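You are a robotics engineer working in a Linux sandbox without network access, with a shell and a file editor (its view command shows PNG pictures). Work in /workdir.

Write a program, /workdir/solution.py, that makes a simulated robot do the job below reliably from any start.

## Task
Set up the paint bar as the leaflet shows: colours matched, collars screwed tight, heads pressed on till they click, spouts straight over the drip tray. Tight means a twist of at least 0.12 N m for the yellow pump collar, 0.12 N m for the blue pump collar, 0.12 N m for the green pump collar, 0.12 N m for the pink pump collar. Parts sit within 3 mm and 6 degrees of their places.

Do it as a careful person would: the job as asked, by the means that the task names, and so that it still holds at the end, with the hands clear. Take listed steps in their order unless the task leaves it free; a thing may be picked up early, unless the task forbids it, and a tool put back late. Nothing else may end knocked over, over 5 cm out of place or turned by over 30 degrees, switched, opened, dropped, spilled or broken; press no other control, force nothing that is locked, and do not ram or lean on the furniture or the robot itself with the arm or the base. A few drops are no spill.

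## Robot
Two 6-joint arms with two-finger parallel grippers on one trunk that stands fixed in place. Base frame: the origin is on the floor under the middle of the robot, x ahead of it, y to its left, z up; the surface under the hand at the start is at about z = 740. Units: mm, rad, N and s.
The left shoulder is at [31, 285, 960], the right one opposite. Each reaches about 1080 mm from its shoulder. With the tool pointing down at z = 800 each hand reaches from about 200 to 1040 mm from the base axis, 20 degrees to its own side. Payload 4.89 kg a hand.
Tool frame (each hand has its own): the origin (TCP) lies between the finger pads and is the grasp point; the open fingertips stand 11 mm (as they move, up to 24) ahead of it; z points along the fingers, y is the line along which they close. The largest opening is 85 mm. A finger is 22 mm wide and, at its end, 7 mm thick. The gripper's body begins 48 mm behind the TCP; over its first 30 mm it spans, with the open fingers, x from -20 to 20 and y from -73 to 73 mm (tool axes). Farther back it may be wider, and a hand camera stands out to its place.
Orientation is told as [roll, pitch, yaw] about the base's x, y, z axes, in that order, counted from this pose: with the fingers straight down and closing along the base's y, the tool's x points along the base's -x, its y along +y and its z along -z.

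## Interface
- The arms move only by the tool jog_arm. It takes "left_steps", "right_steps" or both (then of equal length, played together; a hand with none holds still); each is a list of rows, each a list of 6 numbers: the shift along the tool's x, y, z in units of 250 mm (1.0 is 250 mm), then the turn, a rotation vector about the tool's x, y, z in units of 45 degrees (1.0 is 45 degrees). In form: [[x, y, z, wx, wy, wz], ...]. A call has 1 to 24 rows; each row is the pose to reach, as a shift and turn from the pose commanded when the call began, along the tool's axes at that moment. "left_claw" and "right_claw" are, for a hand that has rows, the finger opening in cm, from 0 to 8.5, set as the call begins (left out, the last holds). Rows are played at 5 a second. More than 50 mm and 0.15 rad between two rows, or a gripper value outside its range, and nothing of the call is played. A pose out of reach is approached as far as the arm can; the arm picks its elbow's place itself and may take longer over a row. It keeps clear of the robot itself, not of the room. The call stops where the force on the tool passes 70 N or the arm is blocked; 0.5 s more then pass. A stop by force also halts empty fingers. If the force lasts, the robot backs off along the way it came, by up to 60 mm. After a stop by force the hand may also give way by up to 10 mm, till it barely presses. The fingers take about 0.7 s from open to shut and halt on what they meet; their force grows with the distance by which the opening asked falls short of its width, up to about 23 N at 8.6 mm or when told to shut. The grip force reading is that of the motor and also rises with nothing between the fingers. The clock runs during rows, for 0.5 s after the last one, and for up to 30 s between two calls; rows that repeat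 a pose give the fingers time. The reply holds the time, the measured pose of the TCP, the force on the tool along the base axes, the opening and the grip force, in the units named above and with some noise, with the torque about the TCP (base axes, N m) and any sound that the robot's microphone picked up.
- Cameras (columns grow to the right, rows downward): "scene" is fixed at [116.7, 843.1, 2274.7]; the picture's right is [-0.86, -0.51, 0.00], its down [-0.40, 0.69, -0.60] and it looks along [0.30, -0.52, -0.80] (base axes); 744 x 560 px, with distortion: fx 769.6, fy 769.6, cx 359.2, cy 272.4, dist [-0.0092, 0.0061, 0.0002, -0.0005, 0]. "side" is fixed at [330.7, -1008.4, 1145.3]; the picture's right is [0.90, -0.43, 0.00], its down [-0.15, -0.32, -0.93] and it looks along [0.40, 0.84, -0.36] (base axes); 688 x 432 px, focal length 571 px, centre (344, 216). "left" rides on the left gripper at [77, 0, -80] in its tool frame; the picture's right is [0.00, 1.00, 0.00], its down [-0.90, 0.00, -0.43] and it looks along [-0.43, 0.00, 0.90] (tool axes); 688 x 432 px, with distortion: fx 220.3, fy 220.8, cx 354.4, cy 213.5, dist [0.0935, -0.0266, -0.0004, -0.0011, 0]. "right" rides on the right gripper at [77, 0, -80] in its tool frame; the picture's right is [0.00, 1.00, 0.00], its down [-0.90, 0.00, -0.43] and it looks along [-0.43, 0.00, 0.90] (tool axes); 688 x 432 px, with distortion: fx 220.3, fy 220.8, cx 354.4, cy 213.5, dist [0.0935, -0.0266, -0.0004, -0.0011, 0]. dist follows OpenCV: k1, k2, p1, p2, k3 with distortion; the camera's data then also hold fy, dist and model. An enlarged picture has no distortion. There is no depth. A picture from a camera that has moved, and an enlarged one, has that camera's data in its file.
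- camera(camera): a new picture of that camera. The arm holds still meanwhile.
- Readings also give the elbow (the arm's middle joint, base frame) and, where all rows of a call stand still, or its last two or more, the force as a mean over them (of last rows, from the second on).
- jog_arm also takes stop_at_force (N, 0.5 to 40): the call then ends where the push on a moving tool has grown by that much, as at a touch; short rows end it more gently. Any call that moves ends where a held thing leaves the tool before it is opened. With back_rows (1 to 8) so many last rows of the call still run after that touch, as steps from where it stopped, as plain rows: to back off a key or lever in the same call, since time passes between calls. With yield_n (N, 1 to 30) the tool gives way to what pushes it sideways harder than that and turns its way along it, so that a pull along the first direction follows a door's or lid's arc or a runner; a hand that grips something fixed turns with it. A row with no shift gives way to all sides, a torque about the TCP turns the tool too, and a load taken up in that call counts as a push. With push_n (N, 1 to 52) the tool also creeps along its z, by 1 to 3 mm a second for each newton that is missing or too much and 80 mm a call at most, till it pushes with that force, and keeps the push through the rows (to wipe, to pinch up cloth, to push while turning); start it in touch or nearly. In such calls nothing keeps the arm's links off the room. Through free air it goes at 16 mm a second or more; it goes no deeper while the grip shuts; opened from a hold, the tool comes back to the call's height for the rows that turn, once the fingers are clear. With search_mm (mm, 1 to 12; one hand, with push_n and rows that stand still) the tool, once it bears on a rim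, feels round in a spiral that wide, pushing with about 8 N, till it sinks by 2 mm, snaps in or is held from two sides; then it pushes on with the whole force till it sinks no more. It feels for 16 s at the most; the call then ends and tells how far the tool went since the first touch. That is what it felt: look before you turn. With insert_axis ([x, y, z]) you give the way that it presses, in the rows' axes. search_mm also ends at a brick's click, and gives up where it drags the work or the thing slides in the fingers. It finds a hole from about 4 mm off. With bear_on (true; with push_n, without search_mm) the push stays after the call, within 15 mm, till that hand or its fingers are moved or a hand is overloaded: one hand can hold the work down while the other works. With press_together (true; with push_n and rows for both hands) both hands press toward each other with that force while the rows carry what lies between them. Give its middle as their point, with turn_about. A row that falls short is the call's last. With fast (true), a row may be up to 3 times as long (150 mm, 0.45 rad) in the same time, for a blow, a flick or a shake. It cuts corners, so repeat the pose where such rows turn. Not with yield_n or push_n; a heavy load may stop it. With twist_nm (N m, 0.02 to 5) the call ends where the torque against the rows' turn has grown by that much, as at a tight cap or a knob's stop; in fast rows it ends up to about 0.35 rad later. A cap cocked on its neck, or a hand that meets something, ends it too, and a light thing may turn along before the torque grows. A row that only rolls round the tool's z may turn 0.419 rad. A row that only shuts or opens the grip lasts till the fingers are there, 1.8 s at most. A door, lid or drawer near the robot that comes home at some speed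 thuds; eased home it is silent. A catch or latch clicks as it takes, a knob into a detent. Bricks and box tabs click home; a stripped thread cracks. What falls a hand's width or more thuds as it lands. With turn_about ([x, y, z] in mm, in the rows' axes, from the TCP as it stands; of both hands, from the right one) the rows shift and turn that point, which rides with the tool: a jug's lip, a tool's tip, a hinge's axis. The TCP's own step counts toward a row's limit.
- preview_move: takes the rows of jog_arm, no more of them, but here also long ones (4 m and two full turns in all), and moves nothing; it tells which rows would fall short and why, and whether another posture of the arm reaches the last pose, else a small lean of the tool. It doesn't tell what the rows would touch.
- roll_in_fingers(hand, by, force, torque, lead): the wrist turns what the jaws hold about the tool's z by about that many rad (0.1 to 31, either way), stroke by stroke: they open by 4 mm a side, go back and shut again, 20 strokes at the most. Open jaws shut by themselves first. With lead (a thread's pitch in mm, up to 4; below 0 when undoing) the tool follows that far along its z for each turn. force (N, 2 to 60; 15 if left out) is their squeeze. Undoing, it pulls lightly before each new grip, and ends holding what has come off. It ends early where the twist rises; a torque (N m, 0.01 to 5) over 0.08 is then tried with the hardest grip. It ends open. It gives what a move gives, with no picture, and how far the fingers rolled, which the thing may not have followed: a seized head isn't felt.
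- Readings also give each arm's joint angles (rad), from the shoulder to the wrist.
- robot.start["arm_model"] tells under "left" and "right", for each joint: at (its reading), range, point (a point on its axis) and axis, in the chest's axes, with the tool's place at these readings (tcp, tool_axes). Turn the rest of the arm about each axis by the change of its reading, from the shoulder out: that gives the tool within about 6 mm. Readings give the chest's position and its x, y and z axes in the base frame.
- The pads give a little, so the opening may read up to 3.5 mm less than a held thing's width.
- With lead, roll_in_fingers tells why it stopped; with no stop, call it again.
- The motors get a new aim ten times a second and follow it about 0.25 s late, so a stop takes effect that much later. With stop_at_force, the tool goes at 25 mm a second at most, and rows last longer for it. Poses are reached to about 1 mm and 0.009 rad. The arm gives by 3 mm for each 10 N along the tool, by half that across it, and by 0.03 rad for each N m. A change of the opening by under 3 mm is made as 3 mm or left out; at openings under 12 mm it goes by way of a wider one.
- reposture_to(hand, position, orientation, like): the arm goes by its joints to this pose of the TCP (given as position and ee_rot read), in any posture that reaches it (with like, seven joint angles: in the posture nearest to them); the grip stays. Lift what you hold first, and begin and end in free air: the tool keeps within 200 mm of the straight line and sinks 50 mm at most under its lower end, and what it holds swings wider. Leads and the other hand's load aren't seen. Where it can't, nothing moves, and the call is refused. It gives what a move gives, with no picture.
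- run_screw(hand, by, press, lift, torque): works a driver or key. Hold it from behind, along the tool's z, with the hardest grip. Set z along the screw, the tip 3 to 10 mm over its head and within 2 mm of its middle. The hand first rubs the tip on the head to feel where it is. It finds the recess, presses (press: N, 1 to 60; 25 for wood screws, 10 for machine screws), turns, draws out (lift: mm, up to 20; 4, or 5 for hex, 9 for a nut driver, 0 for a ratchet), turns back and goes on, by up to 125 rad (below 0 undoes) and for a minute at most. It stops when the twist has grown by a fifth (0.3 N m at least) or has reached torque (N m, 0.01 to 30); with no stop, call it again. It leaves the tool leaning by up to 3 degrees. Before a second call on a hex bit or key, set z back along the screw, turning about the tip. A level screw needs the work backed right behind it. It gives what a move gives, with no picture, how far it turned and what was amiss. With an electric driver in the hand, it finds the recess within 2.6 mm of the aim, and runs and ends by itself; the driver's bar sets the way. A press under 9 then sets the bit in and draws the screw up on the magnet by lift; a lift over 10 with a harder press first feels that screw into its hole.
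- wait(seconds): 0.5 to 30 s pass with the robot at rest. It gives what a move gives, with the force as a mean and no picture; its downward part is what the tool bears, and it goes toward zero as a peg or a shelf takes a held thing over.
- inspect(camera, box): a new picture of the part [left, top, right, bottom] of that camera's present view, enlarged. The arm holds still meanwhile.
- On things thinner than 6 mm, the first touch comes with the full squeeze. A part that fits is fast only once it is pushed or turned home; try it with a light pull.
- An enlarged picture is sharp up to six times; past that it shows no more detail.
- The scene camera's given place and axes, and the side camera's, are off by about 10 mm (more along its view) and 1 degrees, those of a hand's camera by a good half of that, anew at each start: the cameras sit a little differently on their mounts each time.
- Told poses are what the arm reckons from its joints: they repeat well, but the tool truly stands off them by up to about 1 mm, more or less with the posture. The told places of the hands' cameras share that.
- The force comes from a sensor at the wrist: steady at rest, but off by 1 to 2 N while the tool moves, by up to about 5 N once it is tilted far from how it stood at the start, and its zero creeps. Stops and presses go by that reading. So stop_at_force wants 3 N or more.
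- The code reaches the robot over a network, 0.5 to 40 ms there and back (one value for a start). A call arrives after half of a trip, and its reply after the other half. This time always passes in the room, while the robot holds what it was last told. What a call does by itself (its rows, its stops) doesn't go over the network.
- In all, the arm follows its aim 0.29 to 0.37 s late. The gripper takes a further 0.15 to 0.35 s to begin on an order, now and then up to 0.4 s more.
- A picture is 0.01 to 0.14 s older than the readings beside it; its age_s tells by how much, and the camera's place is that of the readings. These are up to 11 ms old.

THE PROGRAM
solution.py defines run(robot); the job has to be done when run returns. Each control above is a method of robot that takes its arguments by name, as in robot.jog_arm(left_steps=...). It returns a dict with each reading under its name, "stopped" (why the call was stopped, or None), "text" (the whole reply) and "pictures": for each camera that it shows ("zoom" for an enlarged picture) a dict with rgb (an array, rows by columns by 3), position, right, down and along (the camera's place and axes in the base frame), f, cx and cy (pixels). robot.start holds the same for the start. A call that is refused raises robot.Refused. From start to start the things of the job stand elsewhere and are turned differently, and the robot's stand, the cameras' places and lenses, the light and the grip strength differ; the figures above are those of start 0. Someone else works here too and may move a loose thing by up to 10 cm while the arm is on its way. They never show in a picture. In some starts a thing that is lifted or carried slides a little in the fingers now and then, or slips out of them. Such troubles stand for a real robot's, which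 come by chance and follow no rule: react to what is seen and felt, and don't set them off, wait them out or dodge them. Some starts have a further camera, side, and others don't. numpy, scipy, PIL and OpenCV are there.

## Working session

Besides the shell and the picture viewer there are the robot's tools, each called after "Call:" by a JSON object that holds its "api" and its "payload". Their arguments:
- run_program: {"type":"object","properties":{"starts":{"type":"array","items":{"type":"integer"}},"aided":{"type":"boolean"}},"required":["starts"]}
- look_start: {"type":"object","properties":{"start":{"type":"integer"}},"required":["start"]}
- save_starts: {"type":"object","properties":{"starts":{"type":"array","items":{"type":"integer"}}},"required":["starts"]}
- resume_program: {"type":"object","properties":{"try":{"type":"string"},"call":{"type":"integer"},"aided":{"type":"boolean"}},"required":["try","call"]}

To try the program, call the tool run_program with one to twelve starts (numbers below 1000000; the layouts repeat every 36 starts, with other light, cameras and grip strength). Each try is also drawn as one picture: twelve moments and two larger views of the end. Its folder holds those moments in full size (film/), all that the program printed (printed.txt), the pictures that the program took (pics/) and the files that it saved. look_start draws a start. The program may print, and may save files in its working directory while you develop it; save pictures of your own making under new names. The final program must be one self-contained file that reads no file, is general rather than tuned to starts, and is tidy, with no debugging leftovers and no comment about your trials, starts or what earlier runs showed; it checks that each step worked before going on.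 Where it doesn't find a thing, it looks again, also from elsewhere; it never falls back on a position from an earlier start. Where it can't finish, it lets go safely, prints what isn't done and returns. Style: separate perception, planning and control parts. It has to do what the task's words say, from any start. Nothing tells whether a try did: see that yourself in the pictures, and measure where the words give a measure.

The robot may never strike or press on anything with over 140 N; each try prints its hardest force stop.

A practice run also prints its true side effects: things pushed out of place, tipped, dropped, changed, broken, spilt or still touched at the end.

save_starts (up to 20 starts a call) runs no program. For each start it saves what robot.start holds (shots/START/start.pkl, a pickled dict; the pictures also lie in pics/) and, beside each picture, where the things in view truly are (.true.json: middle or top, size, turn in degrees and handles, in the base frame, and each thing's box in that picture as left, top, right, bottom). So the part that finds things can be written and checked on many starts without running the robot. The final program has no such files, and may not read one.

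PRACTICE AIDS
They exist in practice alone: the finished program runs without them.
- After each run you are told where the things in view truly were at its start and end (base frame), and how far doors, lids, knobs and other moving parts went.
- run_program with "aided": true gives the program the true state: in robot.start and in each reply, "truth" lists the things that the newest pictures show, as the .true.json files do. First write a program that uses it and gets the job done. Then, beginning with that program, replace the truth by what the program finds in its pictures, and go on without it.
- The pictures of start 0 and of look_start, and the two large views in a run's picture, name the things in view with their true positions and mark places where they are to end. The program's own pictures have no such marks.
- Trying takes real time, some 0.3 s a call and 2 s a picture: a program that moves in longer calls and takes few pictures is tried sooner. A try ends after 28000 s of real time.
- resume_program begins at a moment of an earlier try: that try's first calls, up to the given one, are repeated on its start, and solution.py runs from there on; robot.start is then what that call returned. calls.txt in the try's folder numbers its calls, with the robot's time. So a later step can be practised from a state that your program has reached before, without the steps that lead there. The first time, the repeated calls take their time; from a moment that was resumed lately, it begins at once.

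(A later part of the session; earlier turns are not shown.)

```bash
cd /workdir && ls && wc -l src/* && cat src/10_models.py
```

```text
dev
pics
runs
shots
solution.py
src
start0
view
  233 src/10_models.py
  516 src/20_perception.py
  406 src/30_planning.py
  113 src/40_control.py
  376 src/50_job.py
 1644 total
"""Sets up the paint bar: bottles, pump collars, drip tray and pump heads, in the leaflet's order.

Parts of this file: shapes, perception, planning, control, and the job that uses them.
Lengths are in mm. A pose is a 4 x 4 matrix, in the base frame unless something else is said.
"""
from collections import namedtuple
from functools import lru_cache
from itertools import product

import cv2
import numpy as np
from numpy.linalg import inv, norm
from scipy.ndimage import gaussian_filter1d
from scipy.optimize import linear_sum_assignment
from scipy.spatial.transform import Rotation

TABLE = 740.0
COLOURS = ("yellow", "blue", "green", "pink")


class Trouble(Exception):
    """A step did not go as it should."""


# ======================================================================================
# Shapes: poses, convex pieces, and the things and the gripper built from them
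# ======================================================================================

EYE = np.eye(4)
UP = np.array([0.0, 0.0, 1.0])
DOWNWARD = np.diag([-1.0, 1.0, -1.0, 1.0])


def frame(position=(0, 0, 0), rotvec=(0, 0, 0)):
    """Pose, or stack of poses, from position and rotation vector."""
    position, rotvec = np.broadcast_arrays(np.asarray(position, float), np.asarray(rotvec, float))
    pose = np.tile(EYE, position.shape[:-1] + (1, 1))
    turned = Rotation.from_rotvec(rotvec.reshape(-1, 3).copy()).as_matrix()
    pose[..., :3, :3] = turned.reshape(position.shape + (3,))
    pose[..., :3, 3] = position
    return pose


def shift(x=0.0, y=0.0, z=0.0):
    return frame(np.stack(np.broadcast_arrays(x, y, z), -1))


def turn(axis, degrees):
    return frame(rotvec=np.radians(degrees)[..., None] * np.eye(3)["xyz".index(axis)])


def twist_of(pose):
    """Position and rotation vector of a pose, as six numbers."""
    return np.r_[pose[:3, 3], Rotation.from_matrix(pose[:3, :3]).as_rotvec()]


def carry(pose, points):
    return points @ pose[..., :3, :3].swapaxes(-1, -2) + pose[..., None, :3, 3]


def unit(vectors):
    return vectors / np.maximum(norm(vectors, axis=-1, keepdims=True), 1e-9)


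def angle_between(first, second):
    return np.degrees(np.arccos(np.clip((unit(first) * unit(second)).sum(-1), -1, 1)))


def along(start, end):
    """Pose at start whose z axis points at end and whose x axis stays nearest to x."""
    direction = unit(np.subtract(end, start, dtype=float))
    axis = np.cross(UP, direction) if abs(direction[2]) < 0.9999 else np.array([1.0, 0, 0])
    return frame(start, unit(axis) * np.radians(angle_between(UP, direction)))


def outline(half_x, half_y, radius, z, x=0.0, y=0.0):
    """Points round a level rectangle with rounded corners."""
    arc = np.linspace(0, np.pi / 2, 13 if radius else 1)
    quarters = [np.c_[x + sx * (half_x - radius) + radius * np.cos(arc + k * np.pi / 2),
                      y + sy * (half_y - radius) + radius * np.sin(arc + k * np.pi / 2),
                      np.full(len(arc), z)]
                for k, (sx, sy) in enumerate(((1, 1), (-1, 1), (-1, -1), (1, -1)))]
    return np.concatenate(quarters)


def lathe(*profile):
    return np.concatenate([outline(radius, radius, radius, z) for radius, z in profile])


def block(xs, ys, zs):
    return np.array(list(product(xs, ys, zs)), float)


FACETS = np.array([(np.cos(a), np.sin(a), 0) for a in np.arange(16) * np.pi / 8]
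                  + [(0, 0, 1), (0, 0, -1)])


class Piece:
    """Convex solid: its corners, the planes that bound it and points spread over its skin."""

    def __init__(self, corners, look=None, place=EYE, spacing=5.0):
        reach = (corners @ FACETS.T).max(0)
        normals = FACETS @ place[:3, :3].T
        self.look = look
        self.corners = carry(place, corners)
        self.planes = np.c_[normals, -reach - normals @ place[:3, 3]]
        low, high = corners.min(0), corners.max(0)
        grid = block(*[np.linspace(a, b, int(np.ceil((b - a) / spacing)) + 1)
                       for a, b in zip(low, high)])
        grid = grid[((grid == low) | (grid == high)).any(1)]
        axis = np.c_[np.tile((low + high)[:2] / 2, (len(grid), 1)), grid[:, 2]]
        excess = ((grid - axis) @ FACETS[:16].T / (reach[:16] - axis @ FACETS[:16].T)).max(1)
        self.skin = carry(place, axis + (grid - axis) / np.maximum(excess, 1)[:, None])


def bar(start, end, half_x, half_y, radius=0.0, look=None, spacing=5.0):
    length = norm(np.subtract(end, start))
    corners = np.r_[outline(half_x, half_y, radius, 0), outline(half_x, half_y, radius, length)]
    return Piece(corners, look, along(start, end), spacing)


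class Shape:
    """Solid pieces, with the outlines and flat rims that show in a picture."""

    def __init__(self, solids, outlines=None, rims=()):
        self.solids = solids
        self.outlines = solids if outlines is None else outlines
        self.rims = rims
        self.planes = np.array([piece.planes for piece in solids])
        self.skin = np.concatenate([piece.skin for piece in solids])
        self.low, self.high = self.skin.min(0), self.skin.max(0)
        self.box = block(*zip(self.low, self.high))


POCKET_X, POCKET_YS, POCKET_FLOOR = 32.0, (-117.0, -39.0, 39.0, 117.0), 8.0
RECESS_X, RECESS_FLOOR = -36.1, 8.0
COLLAR_SEAT, THREAD_START, THREAD_LEAD = 95.0, 102.0, 3.0
HEAD_SEAT, HEAD_HEIGHT, STEM_TOP = 18.5, 20.5, 30.0

STAND = Shape(
    [Piece(block((-2, 70), (-165, 165), (0, 36)), "wood", spacing=12),
     Piece(block((-70, -2), (-165, 165), (0, 16)), "wood", spacing=12)],
    rims=[outline(23.6, 23.6, 0, 36, POCKET_X, y) for y in POCKET_YS]
    + [outline(24.1, 143.3, 0, 16, RECESS_X)])
LABELS = [[block((59, 70), (y - 18, y + 18), (36,)), block((-2,), (y - 18, y + 18), (18, 34)),
           block((-70,), (y - 18, y + 18), (1, 15))] for y in POCKET_YS]
HOLDER = Shape(
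    [Piece(block((-36, 36), (-125, 125), (0, 8)), "dark", spacing=12),
     Piece(block((-24, 24), (-125, 125), (72, 80)), "dark", spacing=12),
     Piece(block((-24, 24), (-122, -113.5), (8, 72)), "dark", spacing=12),
     Piece(block((-24, 24), (113.5, 122), (8, 72)), "dark", spacing=12)])
LEAFLET_FACE = bar((-95, 0, 1), (29, 0, 264), 2, 210, look="white", spacing=30)
LEAFLET = Shape([LEAFLET_FACE, Piece(block((-20, 97), (-190, 190), (0, 150)), spacing=60)],
                [LEAFLET_FACE])
BOTTLE = Shape(
    [Piece(np.concatenate([outline(19 + 4 * np.cos(a), 19 + 4 * np.cos(a), 4 * np.cos(a), z)
                           for a in (0, 0.5, 1.0, 1.5)
                           for z in (4 - 4 * np.sin(a), 80 + 4 * np.sin(a))]), "paint", spacing=8),
     Piece(lathe((12, 84), (12, 97.5), (10.9, 99)))],
    rims=[lathe((7.8, 99))])
PUMP = Shape(
    [Piece(lathe((16.5, -10), (16.5, 8.8), (15.3, 10)), "paint"),
     Piece(lathe((2, -80), (2.8, -79.2), (2.8, -18)), spacing=4),
     Piece(lathe((4.5, 10), (4.5, 29), (3.5, STEM_TOP))),
     Piece(lathe((3.3, -18), (6.5, -15), (6.5, -10)))])
HEAD = Shape(
    [Piece(lathe((12, 0), (12.7, 16), (12.7, 18), (11, HEAD_HEIGHT)), "paint"),
     bar((11, 0, 15), (56, 0, 14), 3.4, 3.4, 3.4, "paint"),
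     bar((56, 0, 4.6), (54, 0, 15), 3.1, 3.1, 3.1, "paint")])
TRAY = Shape(
    [Piece(block(xs, ys, zs), spacing=10) for xs, ys, zs in (
        ((-23, -22), (-140, 140), (0, 20)), ((22, 23), (-140, 140), (0, 20)),
        ((-21, 21), (-142, -141), (0, 20)), ((-21, 21), (141, 142), (0, 20)),
        ((-21, 21), (-140, 140), (0, 1)))],
    [Piece(np.r_[outline(23, 142, 4.7, 20), outline(22, 141, 4.7, 1)], spacing=20)],
    [outline(23, 142, 4.7, 20)])
# The wall behind the leaflet and what stands on the neighbouring tables, seen from the stand.
ROOM = Shape([Piece(block(xs, ys, (0, top)), spacing=2000) for xs, ys, top in (
    ((420, 600), (-900, 900), 1500), ((-200, 420), (740, 900), 280), ((-200, 420), (-900, -760), 280))], [])
SHAPES = {"stand": STAND, "holder": HOLDER, "leaflet": LEAFLET, "bottle": BOTTLE,
          "pump": PUMP, "head": HEAD, "tray": TRAY, "room": ROOM}


def tip_ahead(gap):
    """How far the fingertips stand ahead of the TCP at this opening."""
    return np.sqrt(57.15 ** 2 - (gap / 2 - 5) ** 2) - 32.5


@lru_cache(maxsize=None)
def gripper(gap):
    """The gripper in its tool frame; its outlines are the pieces that its own camera sees."""
    half, tip, seen = gap / 2, tip_ahead(gap), []
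    for s in (1, -1):
        knuckle = (0, s * (54 + gap * 0.11), -80 - gap * 0.1)
        seen += [Piece(block((-11, 11), (s * half, s * (half + 7)), (tip - 37.5, tip))),
                 Piece(block((-9, 9), (s * (half + 7), s * (half + 14)), (tip - 44, tip - 6)), spacing=7),
                 bar((0, s * (half + 4), tip - 47), (0, s * (half + 31), tip - 50), 13.5, 8, spacing=10),
                 bar((0, s * (half + 24), tip - 48), knuckle, 13.5, 8, spacing=12),
                 bar((0, s * (half + 7), tip - 42), (0, s * 13, -75), 19.5, 6, spacing=13)]
    seen.append(Piece(block((-18, 18), (-30, 30), (-85, -60)), spacing=30))
    unseen = [Piece(block((-20, 20), (-24, 24), (-80, -48)), spacing=14),
              Piece(lathe((39, -80), (39, -150)), spacing=16),
              Piece(block((60, 100), (-16, 16), (-112, -72)), spacing=11),
              Piece(block((38, 60), (-8, 8), (-122, -95)), spacing=16),
              Piece(block((-52, -28), (-16, 16), (-118, -80)), spacing=13)]
    return Shape(seen + unseen, seen)


class Body:
    """A thing of the room, with the pose at which it was last seen or put."""

    def __init__(self, kind, colour=None, pose=None):
        self.kind, self.colour, self.shape = kind, colour, SHAPES[kind]
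        self.name = f"{colour} {kind}" if colour else kind
        self.pose = pose

    @property
    def pose(self):
        return self._pose

    @pose.setter
    def pose(self, pose):
        self._pose = pose
        if pose is not None:
            box = carry(pose, self.shape.box).astype(np.float32)
            self.low, self.high = box.min(0), box.max(0)
            self.planes = (self.shape.planes @ inv(pose)).astype(np.float32)

    def look_of(self, piece):
        return self.colour if piece.look == "paint" else piece.look

    def at(self, pose):
        return Body(self.kind, self.colour, pose)
```

```bash
cd /workdir && cat src/20_perception.py
```

```text
# ======================================================================================
# Perception: pictures, a coarse search by colour, and a fine fit of outlines to edges
# ======================================================================================

LOOKS = (None, "table", "white", "wood", "dark") + COLOURS
HUES = {"yellow": (39, 64, 0.56), "blue": (200, 245, 0.33), "green": (80, 160, 0.27),
        "pink": (-45, 11, 0.2), "wood": (20, 48, 0.24)}
TOLD_MOUNT = frame((77, 0, -80)) @ turn("y", -25.49) @ turn("z", 90)
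FULL_VIEW = (688, 432)


class Camera:
    """What has been learnt about one hand's camera: its colour cast and its true mounting."""

    def __init__(self, picture):
        self.lens = {key: picture.get(key) for key in ("f", "fy", "cx", "cy", "dist")}
        self.size = picture["rgb"].shape[1::-1]
        self.correction = EYE
        pixels = picture["rgb"].reshape(-1, 3)[::7].astype(float)
        top = pixels.max(1)
        grey = np.median(pixels[(np.ptp(pixels, axis=1) < 0.3 * top) & (top > 60) & (top < 200)], 0)
        self.gains = (grey.mean() / grey).astype(np.float32)

    def box_round(self, tool, points):
        """The part of the picture, in its proportions, in which these points show."""
        local = carry(inv(tool @ TOLD_MOUNT @ self.correction), points)
        flat = np.clip(local[:, :2] / np.maximum(local[:, 2:], 20), -1.6, 1.6)
        k1, k2 = (0, 0) if self.lens["dist"] is None else self.lens["dist"][:2]
        square = np.minimum((flat ** 2).sum(1, keepdims=True), 2.5)
        pixels = flat * (1 + k1 * square + k2 * square ** 2) * self.lens["f"]
        pixels = np.clip(pixels + (self.lens["cx"], self.lens["cy"]), 0, self.size)
        size = np.array(self.size) * np.clip((np.ptp(pixels, axis=0) / self.size).max(), 0.2, 1)
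        corner = np.clip((pixels.min(0) + pixels.max(0) - size) / 2, 0, self.size - size)
        return [int(v) for v in np.r_[corner, corner + size]]


class View:
    """One picture of a hand's camera, without distortion, with its pixels sorted by look."""

    def __init__(self, camera, picture, tool, gap):
        self.camera, self.tool, self.fingers = camera, tool, gripper(round(gap))
        self.f = picture["f"]
        self.matrix = np.array([[self.f, 0, picture["cx"]], [0, self.f, picture["cy"]], [0, 0, 1]])
        rgb = picture["rgb"]
        if picture.get("dist") is not None:
            lens = self.matrix.copy()
            lens[1, 1] = picture["fy"]
            rgb = cv2.undistort(rgb, lens, np.array(picture["dist"]), None, self.matrix)
        left, _, right = np.linalg.svd(np.c_[picture["right"], picture["down"], picture["along"]])
        self.told = frame(picture["position"])
        self.told[:3, :3] = left @ right
        self.rgb = rgb
        self.zoom = self.f / camera.lens["f"]
        self.open = (cv2.erode(rgb.max(2), np.ones((5, 5))) > 0) & ~self.covered(
            [carry(tool, piece.corners) for piece in self.fingers.outlines], 2)
        self.looks = self.sort_pixels()

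    @property
    def pose(self):
        return self.told @ self.camera.correction

    def project(self, points):
        """Pixels and depths of points."""
        local = carry(inv(self.pose), points)
        return local @ self.matrix[:2].T / np.maximum(local[..., 2:], 1), local[..., 2]

    def covered(self, clouds, margin):
        """Mask of the pixels within margin of the outlines of these convex point sets."""
        mask = np.zeros(self.rgb.shape[:2], np.uint8)
        for cloud in clouds:
            pixels, depths = self.project(cloud)
            if depths.max() > 10:
                hull = cv2.convexHull(np.clip(pixels, -20000, 20000).round().astype(np.int32))
                cv2.fillConvexPoly(mask, hull, 1)
        return cv2.dilate(mask, np.ones((2 * int(margin) + 1,) * 2, np.uint8)) > 0

    def sort_pixels(self):
        balanced = cv2.GaussianBlur(self.rgb.astype(np.float32), (0, 0), 0.6) * self.camera.gains / 255
        hue, saturation, value = cv2.split(cv2.cvtColor(balanced, cv2.COLOR_RGB2HSV))
        hue = np.where(hue > 290, hue - 360, hue)
        grey = (saturation < 0.2) & (value > 0.17)
        level = np.median(value[grey & self.open]) if (grey & self.open).mean() > 0.05 else 0.5
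        width = 2 * int(7 * self.zoom) + 1
        ground = cv2.morphologyEx(value, cv2.MORPH_OPEN, np.ones((width, width), np.uint8))
        brown = (hue > 5) & (hue < 38) & (saturation > 0.22) & (value > 0.07)
        masks = {"table": grey & self.open,
                 "white": self.open & (saturation < 0.22) & (value > 0.4) & (value > 0.8 * level)
                 & ((value > 1.3 * ground) | (value > min(1.45 * level, 0.8)))}
        for look in ("wood",) + COLOURS:
            low, high, least = HUES[look]
            masks[look] = (hue > low) & (hue < high) & (saturation > least) & (value > 0.12)
        masks["pink"] &= value > 0.62 * level
        masks["dark"] = brown & (value < 0.9 * level) & (hue < 29) & ~masks["pink"]
        looks = np.zeros(value.shape, np.uint8)
        for look, mask in masks.items():
            looks[mask] = LOOKS.index(look)
        return looks

    def evidence(self, look, known):
        """Per pixel: +1 where this look shows and no known thing explains it, less on bare table."""
        clouds = []
        for body in known:
            if body.kind == "stand" and look in COLOURS:
                clouds += [carry(body.pose, patch) for patches in LABELS for patch in patches]
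            elif (look in ("rim", body.colour) or body.kind == "leaflet"
                  or look == "white" and body.kind in ("bottle", "pump")
                  or look == "dark" and body.kind == "stand"):
                clouds += [carry(body.pose, piece.corners) for piece in body.shape.outlines]
        free = ~self.covered(clouds, 2 * self.zoom)
        bare = self.looks == LOOKS.index("table")
        if look == "rim":
            shade = np.log(cv2.GaussianBlur(self.rgb.mean(2, dtype=np.float32), (0, 0), self.zoom) + 20)
            slope = np.hypot(*np.gradient(shade)) * self.zoom
            plain = cv2.dilate((self.looks > 2).astype(np.uint8), np.ones((3, 3), np.uint8)) == 0
            return ((np.clip(slope / 0.05, 0, 1.3) - 0.3) * (free & plain & self.open)).astype(np.float32)
        shows = (self.looks == LOOKS.index(look)) & free
        return shows - np.float32(0.5 if look == "white" else 1.5) * bare

    def warp(self, image, origin, step, counts, height):
        """The image as it falls on a grid in the level plane of origin at this height."""
        local = inv(self.pose) @ origin
        mapping = self.matrix @ np.c_[local[:3, :2] * step, local[:3, 3] + local[:3, 2] * height]
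        flat = cv2.warpPerspective(image, mapping, counts, flags=cv2.INTER_LINEAR | cv2.WARP_INVERSE_MAP)
        depth = mapping[2, 0] * np.arange(counts[0]) + mapping[2, 1] * np.arange(counts[1])[:, None]
        return flat * (depth > 20 - mapping[2, 2])


def ring(radius, z, count=8):
    angles = np.arange(count) * 2 * np.pi / count
    return np.c_[radius * np.cos(angles), radius * np.sin(angles), np.full(count, z)]


def fence(half_x, half_y, z, count):
    ys, xs = np.linspace(-half_y, half_y, count), np.linspace(-half_x, half_x, 5)[1:-1]
    return np.r_[block((half_x, -half_x), ys, (z,)), block(xs, (half_y, -half_y), (z,))]


# Points of each thing, in groups of (look, weight, points). The very first point is its anchor;
# a group of negative weight lies just outside the thing.
MARKS = {
    "stand": [("wood", 1, np.r_[[(-6, 0, 12)], fence(66, 161, 4, 7), block((2, 66), (-161, 0, 161), (32,))]),
              ("wood", -0.4, fence(86, 181, 4, 7))],
    "holder": [("dark", 1, np.r_[[(0, 0, 76)], fence(20, 121, 76, 7), fence(32, 121, 4, 7)]),
               ("dark", -0.4, fence(44, 141, 76, 7))],
    "leaflet": [("white", 1, np.r_[[(-88, 0, 16)], block((-88,), np.linspace(-202, 202, 12), (16,)),
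                                   block((-59,), (-202, 202), (80,)), block((-29,), (-202, 202), (144,))]),
                ("white", -0.4, np.r_[block((-112,), np.linspace(-200, 200, 7), (0,)),
                                      block((-88,), (-226, 226), (16,)), block((-59,), (-226, 226), (80,))])],
    "bottle": [("paint", 1, np.r_[[(0, 0, 12)], block((-20, 20), (-20, 20), (4, 28, 56, 80)), ring(20, 4, 4)]),
               ("white", 0.15, ring(9, 96, 4))],
    "pump": [("paint", 1, np.r_[[(0, 0, 0)], ring(14, -7), ring(14, 7)]),
             ("white", 0.8, block((0,), (0,), (-76, -68, -60, -52, -44, -36, -28, 22, 27)))],
    "head": [("paint", 1, np.r_[[(0, 0, 12)], ring(9.5, 4, 6), ring(9.5, 16, 6),
                                block(np.linspace(20, 54, 7), (0,), (14,))])],
    "tray": [("rim", 1, np.r_[[(23, 0, 20)], fence(23, 142, 20, 12)]), ("rim", -0.3, fence(36, 154, 0, 12))],
}


def search(body, views, known, origin, half_size, stances, step=4.0, keep=3):
    """The best few poses of body among the stances, slid about in the level plane of origin."""
    looks = [body.colour if look == "paint" else look for look, _, _ in MARKS[body.kind]]
    cells = [np.round(carry(stances, points) / step).astype(int) for _, _, points in MARKS[body.kind]]
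    anchors, every = cells[0][:, 0], np.concatenate(cells, 1)
    pad = np.abs(every - anchors[:, None])[..., :2].max() + 1
    counts = tuple(int(v) for v in 2 * np.array(half_size) // step + 2 * pad)
    corner = origin @ shift(*(-step * (np.array(counts) // 2)))
    levels = np.unique(every[..., 2])
    volumes = {}
    for look in set(looks):
        images = [view.evidence(look, known) for view in views]
        volumes[look] = np.array([sum(view.warp(image, corner, step, counts, level * step)
                                      for view, image in zip(views, images)) for level in levels])
    offsets = [(np.searchsorted(levels, group[..., 2]) * counts[1] + group[..., 1] - anchors[:, 1:2])
               * counts[0] + group[..., 0] - anchors[:, :1] for group in cells]
    found = []
    for level in np.unique(anchors[:, 2]):
        inner = volumes[looks[0]][np.searchsorted(levels, level), pad:-pad, pad:-pad]
        best = np.argsort(-inner, axis=None)[:4000]
        rows, columns = np.array(np.unravel_index(best[inner.flat[best] > 0.3], inner.shape)) + pad
        seeds, chosen = rows * counts[0] + columns, np.flatnonzero(anchors[:, 2] == level)
        for batch in np.array_split(chosen, 1 + len(chosen) * len(seeds) // 20000) if len(seeds) else ():
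            scores = sum(weight * volumes[look].ravel()[seeds[:, None] + offset[batch, None]].mean(-1)
                         for look, (_, weight, _), offset in zip(looks, MARKS[body.kind], offsets))
            for k, score, i in zip(batch, scores.max(1), scores.argmax(1)):
                found.append((score, (np.array([columns[i], rows[i]]) - anchors[k, :2]) * step, k))
    poses = []
    for score, slide, k in sorted(found, key=lambda entry: -entry[0])[:400]:
        pose = corner @ shift(*slide) @ stances[k]
        if score > 0 and all(mismatch(body, pose, other) > 25 for other in poses):
            poses.append(pose)
            if len(poses) == keep:
                break
    return poses


SYMMETRIES = {"bottle": turn("z", np.arange(0, 360, 90)), "pump": turn("z", np.arange(0, 360, 15)),
              "tray": turn("z", [0, 180]), "holder": turn("z", [0, 180])}


def mismatch(body, first, second):
    """The largest distance between the same corners of body at two poses."""
    twins = carry(second @ SYMMETRIES.get(body.kind, EYE[None]), body.shape.box)
    return norm(twins - carry(first, body.shape.box), axis=-1).max(-1).min()


def hidden(eye, points, planes, margin):
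    """Which points have one of these convex solids, grown by margin, between them and the eye."""
    near = planes[..., :3] @ eye + planes[..., 3] - margin
    far = np.tensordot(points, planes[..., :3], (1, 2)) + planes[..., 3] - margin
    crossing = near / np.where(near == far, 1e-9, near - far)
    enter = np.where(far <= near, crossing, 0).max(-1)
    leave = np.where(far > near, crossing, 1).min(-1)
    return (np.maximum(enter, 0) < np.minimum(leave, 1)).any(-1)


Trace = namedtuple("Trace", "points pixels normals depths looks")


def trace(view, body, others, with_rims):
    """Points of the body's outline that this view should show, with their outward normals."""
    shape, eye = body.shape, carry(inv(body.pose), view.pose[:3, 3])[0]
    parts = [(piece.corners, piece) for piece in shape.outlines]
    parts += [(rim, None) for rim in shape.rims if with_rims and eye[2] > rim[0, 2] + 20]
    points, tangents, looks = [], [], []
    for corners, piece in parts:
        local = carry(inv(along(eye, corners.mean(0))), corners)
        flat = (local[:, :2] / np.maximum(local[:, 2:], 5)).astype(np.float32)
        loop = corners[cv2.convexHull(flat, returnPoints=False)[:, 0]]
        sides = np.roll(loop, -1, 0) - loop
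        ends = np.cumsum(norm(sides, axis=1))
        pitch = max(3 * norm(corners.mean(0) - eye) / view.f, ends[-1] / 160)
        stations = np.arange(pitch / 2, ends[-1], pitch)
        k = np.searchsorted(ends, stations)
        spots = loop[k] + sides[k] - unit(sides[k]) * (ends[k] - stations)[:, None]
        own = [solid.planes for solid in shape.solids if solid is not piece and solid in shape.outlines]
        seen = ~hidden(eye, spots, np.array(own), -0.3 if piece is None else 0.3) if own else k >= 0
        points.append(spots[seen])
        tangents.append(unit(sides[k])[seen])
        looks += [LOOKS.index(piece and body.look_of(piece))] * seen.sum()
    points, tangents, looks = np.concatenate(points), np.concatenate(tangents), np.array(looks, int)
    world = carry(body.pose, points)
    pixels, depths = view.project(world)
    ahead = unit(view.project(carry(body.pose, points + 0.1 * tangents))[0] - pixels)
    seen = (depths > 20) & ((pixels > 5) & (pixels < np.array(view.rgb.shape[1::-1]) - 6)).all(1)
    shades = [(view.tool, view.fingers.planes[:len(view.fingers.outlines)], view.fingers)]
    for pose, planes, solid in shades + [(other.pose, other.shape.planes, other.shape) for other in others]:
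        local, source = carry(inv(pose), world[seen]), carry(inv(pose), view.pose[:3, 3])[0]
        near = ~((np.maximum(local, source) < solid.low - 2) | (np.minimum(local, source) > solid.high + 2)).any(1)
        if near.any():
            seen[np.flatnonzero(seen)[near]] = ~hidden(source, local[near], planes, 1.0)
    normals = np.c_[ahead[:, 1], -ahead[:, 0]]
    return Trace(points[seen], pixels[seen], normals[seen], depths[seen], looks[seen])


def find_edges(view, line, radius):
    """How far out along each normal the picture has a fitting edge, in pixels; NaN for none."""
    reach = np.maximum(radius * view.f / line.depths, 1.5)
    steps = np.arange(-np.ceil(reach.max()) - 4, np.ceil(reach.max()) + 4.1, 0.5)
    spots = (line.pixels[:, None] + line.normals[:, None] * steps[:, None]).astype(np.float32)
    sideways = (line.normals[:, None, ::-1] * (1, -1)).astype(np.float32)
    profile = sum(cv2.remap(view.rgb, spots + k * sideways, None, cv2.INTER_LINEAR, None,
                            cv2.BORDER_REPLICATE).astype(np.float32) for k in (-1, 0, 1)) / 3
    slope = 2 * norm(gaussian_filter1d(profile, 1.6, axis=1, order=1), axis=2)
    alike = cv2.remap(view.looks, spots, None, cv2.INTER_NEAREST) == line.looks[:, None]
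    inside = np.any([np.roll(alike, k, 1) for k in (2, 4, 6)], 0)
    outside = np.any([np.roll(~alike, -k, 1) for k in (2, 4, 6)], 0)
    fitting = ((inside & outside) | (line.looks[:, None] == 0)) & (np.abs(steps) <= reach[:, None])
    fitting &= (slope >= np.roll(slope, 1, 1)) & (slope > np.roll(slope, -1, 1)) & (slope > 2.5)
    k = np.argmax(fitting * np.sqrt(slope) * np.exp(-0.5 * (steps / reach[:, None]) ** 2), 1)
    rows = np.arange(len(k))
    before, peak, after = slope[rows, k - 1], slope[rows, k], slope[rows, k + 1]
    offsets = steps[k] + 0.25 * (before - after) / np.minimum(before - 2 * peak + after, -1e-6)
    return np.where(fitting[rows, k], offsets, np.nan)


# How far a body may be from its present pose: three shifts and three turns, along the given axes.
Slack = namedtuple("Slack", "body spread axes", defaults=(EYE,))
RESTING = (10, 10, 0.3, 0.002, 0.002, 0.2)
UNSETTLED = (6, 6, 3, 0.15, 0.15, 0.15)
MOUNTING = (4, 4, 7, 0.012, 0.012, 0.012)


def fit(slacks, views, scenery, radii=(5, 3, 2, 1.2), camera=None):
    """Moves the bodies, and the camera's mounting if one is given, till outlines lie on edges."""
    bodies = [slack.body for slack in slacks]
    present = bodies + [other for other in scenery if other.name not in [b.name for b in bodies]]
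    priors = [body.pose for body in bodies]
    size = 6 * len(bodies) + 6
    for radius in radii:
        matches = []
        for view, (i, body) in product(views, enumerate(bodies)):
            line = trace(view, body, [other for other in present if other is not body], radius <= 3)
            if len(line.points):
                offsets = find_edges(view, line, radius)
                good = ~np.isnan(offsets)
                matches.append((view, i, line.points[good], line.normals[good],
                                (line.pixels + line.normals * offsets[:, None])[good]))
        for _ in range(4):
            rows, errors = [], []
            for view, i, points, normals, targets in matches:
                world, eye = carry(bodies[i].pose, points), view.pose
                pixels, depths = view.project(world)
                error = ((pixels - targets) * normals).sum(1)
                slope = np.c_[normals * view.f, -((pixels - view.matrix[:2, 2]) * normals).sum(1)]
                slope /= depths[:, None]
                pull, row = slope @ eye[:3, :3].T, np.zeros((len(error), size))
                row[:, 6 * i:6 * i + 6] = np.c_[pull, np.cross(world - bodies[i].pose[:3, 3], pull)]
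                if view.camera is camera:
                    row[:, -6:] = -np.c_[slope, np.cross(carry(inv(eye), world), slope)]
                weight = 1 / np.hypot(1, error / np.maximum(0.3 * radius * view.f / depths, 0.5))
                rows.append(row * weight[:, None])
                errors.append(error * weight)
            for i, (body, spread, axes) in enumerate(slacks):
                row = np.zeros((6, size))
                row[:, 6 * i:6 * i + 6] = np.kron(np.eye(2), axes[:3, :3].T) / np.array(spread)[:, None]
                moved = np.r_[body.pose[:3, 3] - priors[i][:3, 3], twist_of(body.pose @ inv(priors[i]))[3:]]
                rows.append(row)
                errors.append(row[:, 6 * i:6 * i + 6] @ moved)
            rows.append(np.c_[np.zeros((6, size - 6)), np.diag(1 / np.array(MOUNTING))])
            errors.append(twist_of(camera.correction if camera else EYE) / MOUNTING)
            rows, errors = np.concatenate(rows), np.concatenate(errors)
            change = -np.linalg.solve(rows.T @ rows, rows.T @ errors).reshape(-1, 2, 3)
            for body, (move, rotvec) in zip(bodies, change):
                centre = body.pose[:3, 3]
                body.pose = frame(centre + move, rotvec) @ frame(-centre) @ body.pose
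            if camera:
                camera.correction = camera.correction @ frame(*change[-1])


def agreement(body, views, scenery):
    """The share of the body's outline, as far as it should show, that lies on edges."""
    others = [other for other in scenery if other.name != body.name]
    hits, length = 0.0, 0.0
    for view in views:
        line = trace(view, body, others, True)
        if len(line.points):
            offsets = np.abs(find_edges(view, line, 2.5))
            hits += (offsets < np.maximum(0.9 * view.f / line.depths, 1.0)).sum()
            length += len(offsets)
    return hits / (length + 10)


def spun(poses, start, stop, step):
    """Each of these poses at a range of turns about the vertical."""
    return (turn("z", np.arange(start, stop, step))[:, None] @ np.array(poses)).reshape(-1, 4, 4)


# How each thing may lie on the table: first the usual ways, then those after a fall.
STANCES = {
    "stand": [spun([EYE], -80, 80, 3)],
    "holder": [spun([EYE], 0, 180, 3)],
    "leaflet": [spun([EYE], -45, 45, 3)],
    "tray": [spun([EYE], 0, 360, 1.5), spun([shift(z=z) for z in (8, 16)], 0, 360, 1.5)],
    "bottle": [spun([EYE], 0, 90, 6),
               np.r_[spun([shift(z=z) for z in (8, 16, 36)], 0, 90, 6),
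                     spun([shift(z=z) @ turn("y", lean) for z in (23, 35, 47, 59)
                           for lean in (60, 75, 90, 105)], 0, 360, 8)]],
    "pump": [spun([shift(z=z) @ turn("y", 88) for z in (16.5, 24.5)], 0, 360, 4),
             spun([shift(z=z) @ turn("y", lean) for z in range(16, 112, 4) for lean in range(0, 150, 8)
                   if -30 * np.cos(np.radians(lean)) < z > 80 * np.cos(np.radians(lean))], 0, 360, 8)],
    "head": [spun([EYE], 0, 360, 6),
             spun([shift(z=z) @ stance for z in (0, 8, 16, 36) for stance in
                   [EYE, shift(z=HEAD_HEIGHT) @ turn("x", 180)]
                   + [shift(z=12.5) @ turn("y", 10) @ turn("x", side) for side in (90, -90)]], 0, 360, 8)],
}
WORK_AREA = (shift(780, 0, TABLE), (440, 700))
SURE = {"stand": 0.45, "holder": 0.4, "leaflet": 0.3, "tray": 0.45, "bottle": 0.5, "pump": 0.45, "head": 0.5}


def find(body, views, known, origin=WORK_AREA[0], half_size=WORK_AREA[1]):
    """Looks for body in these views; gives the best pose that fits, and how well it does."""
    known = [other for other in known if other.name != body.name]
    best = (None, 0.0)
    for unusual, stances in enumerate(STANCES[body.kind]):
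        for pose in search(body, views, known, origin, half_size, stances):
            trial = body.at(pose)
            slack = Slack(trial, UNSETTLED if unusual or body.kind == "pump" else RESTING)
            fit([slack], views, known, (14, 8, 5, 3) if body.kind == "leaflet" else (5, 3, 2, 1.2))
            score = agreement(trial, views, known) - 0.05 * unusual
            if score > best[1]:
                best = (trial.pose, score)
        if best[1] > SURE[body.kind] + 0.15:
            break
    return best


def calibrate(camera, stand, views):
    """Learns the camera's mounting from its views of the stand."""
    own = [view for view in views if view.camera is camera]
    fit([Slack(stand, RESTING)], own, [], (16, 12, 9, 6, 4, 3, 2, 1.5, 1.2), camera)
    return agreement(stand, own, [])


def levelled(pose):
    """The same pose of a round thing, rolled about its axis till its y axis is level."""
    axis = pose[:3, 2]
    if abs(axis[2]) > 0.99:
        return pose
    across, level = unit(np.cross(UP, axis)), pose.copy()
    level[:3, :3] = np.c_[np.cross(across, axis), across, axis]
    return level


FINE = (5, 3, 1.6, 0.9, 0.6)
SEATED = (2, 2, 0.6, 0.006, 0.006, 0.04)
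IN_HAND = (4, 0.8, 4, 0.015, 0.12, 0.015)


class Scene:
    """Everything that is known about the things on the table."""

    def __init__(self):
        self.stand, self.tray, self.room = Body("stand"), Body("tray"), Body("room")
        self.leaflet, self.holder = Body("leaflet"), Body("holder")
        self.bottles, self.pumps, self.heads = (
            {colour: Body(kind, colour) for colour in COLOURS} for kind in ("bottle", "pump", "head"))
        self.parts = [*self.bottles.values(), *self.pumps.values(), *self.heads.values(), self.tray]
        self.pockets = {}
        self.seated = []

    @property
    def known(self):
        bodies = [self.stand, self.room, self.leaflet, self.holder] + self.parts
        return [body for body in bodies if body.pose is not None]

    def others(self, body):
        return [other for other in self.known if other is not body]

    def put(self, body, pose):
        """Notes a new pose; what is seated in the stand goes with it."""
        if body is self.stand and body.pose is not None:
            for part in self.seated:
                part.pose = pose @ inv(body.pose) @ part.pose
        body.pose = levelled(pose) if body.kind == "pump" else pose

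    def read_labels(self, views):
        """Gives each colour the pocket whose label shows it."""
        votes = np.zeros((len(LABELS), len(COLOURS)))
        for view, (k, patches) in product(views, enumerate(LABELS)):
            shown = view.looks[view.covered([carry(self.stand.pose, patches[0])], 0)]
            votes[k] += [(shown == LOOKS.index(colour)).sum() / (len(shown) + 10) for colour in COLOURS]
        self.pockets = {COLOURS[c]: k for k, c in zip(*linear_sum_assignment(-votes))}

    def locate(self, body, views, within=None):
        """Searches for body, everywhere or within a distance of where it was; tells if it is found."""
        area = (shift(*body.pose[:2, 3], TABLE), (within, within)) if within else WORK_AREA
        pose, score = find(body, views, self.known, *area)
        if score >= SURE[body.kind]:
            self.put(body, pose)
        return score >= SURE[body.kind]

    def confirm(self, body, view, spread=None):
        """Refines the pose of body from one view; tells whether it is still about there."""
        trial = body.at(body.pose)
        usual = (5, 5, 1, 0.1, 0.1, 0.1) if body.kind == "pump" else (8, 8, 0.5, 0.004, 0.004, 0.15)
        fit([Slack(trial, spread or usual)], [view], self.known, FINE)
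        there = agreement(trial, [view], self.known) >= SURE[body.kind] - 0.1
        if there:
            self.put(body, trial.pose)
        return there

    def follow_moves(self, view):
        """Finds loose things again that this view should show and does not; tells if any has moved."""
        moved = False
        for body in [self.stand, self.holder] + self.parts:
            if body.pose is None or body in self.seated:
                continue
            line = trace(view, body, self.others(body), False)
            if (line.depths < 400).sum() > 25 and agreement(body, [view], self.known) < 0.25:
                before = body.pose
                if self.confirm(body, view) or self.locate(body, [view], 140):
                    moved |= mismatch(body, before, body.pose) > 6
        return moved

    def in_hand(self, body, view, held):
        """The pose of a held body in the tool frame, given where it was; None if it is not seen."""
        def refined(pose):
            trial = body.at(pose)
            spread = np.multiply(IN_HAND, (1, 1, 1, 8, 1, 1) if body.kind == "tray" else 1)
            fit([Slack(trial, spread, view.tool)], [view], self.known, FINE)
            return agreement(trial, [view], self.known), trial.pose

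        tries = [refined(view.tool @ held)]
        if tries[0][0] < SURE[body.kind] + 0.1:
            pads = turn("x", 90)
            stances = spun([inv(pads) @ held], -60, 61, 3)
            tries += map(refined, search(body, [view], self.others(body), view.tool @ pads, (70, 70), stances, 2))
        score, pose = max(tries, key=lambda entry: entry[0])
        return inv(view.tool) @ pose if score >= SURE[body.kind] - 0.1 else None

    def base_of(self, part):
        """The body that this part is fitted to."""
        return {"pump": self.bottles, "head": self.pumps}.get(part.kind, {}).get(part.colour, self.stand)

    def places(self, part):
        """The poses, all alike, at which a part belongs."""
        base = self.base_of(part).pose
        if part.kind == "bottle":
            seat = base @ shift(POCKET_X, POCKET_YS[self.pockets[part.colour]], POCKET_FLOOR)
        elif part.kind == "tray":
            seat = base @ shift(RECESS_X, 0, RECESS_FLOOR)
        else:
            seat = frame(carry(base, UP * (COLLAR_SEAT if part.kind == "pump" else HEAD_SEAT))[0])
            seat[:3, :3] = (self.stand.pose @ turn("z", 180))[:3, :3]
        return seat @ SYMMETRIES.get(part.kind, EYE[None])

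    def nearest_place(self, part):
        places = self.places(part)
        return places[np.argmax((places[:, :3, :3] * part.pose[:3, :3]).sum((1, 2)))]

    def misplacement(self, part):
        """How far a part is from its place, in mm and in degrees."""
        error = twist_of(inv(self.nearest_place(part)) @ part.pose)
        return norm(error[:3]), np.degrees(norm(error[3:5] if part.kind == "pump" else error[3:]))
```

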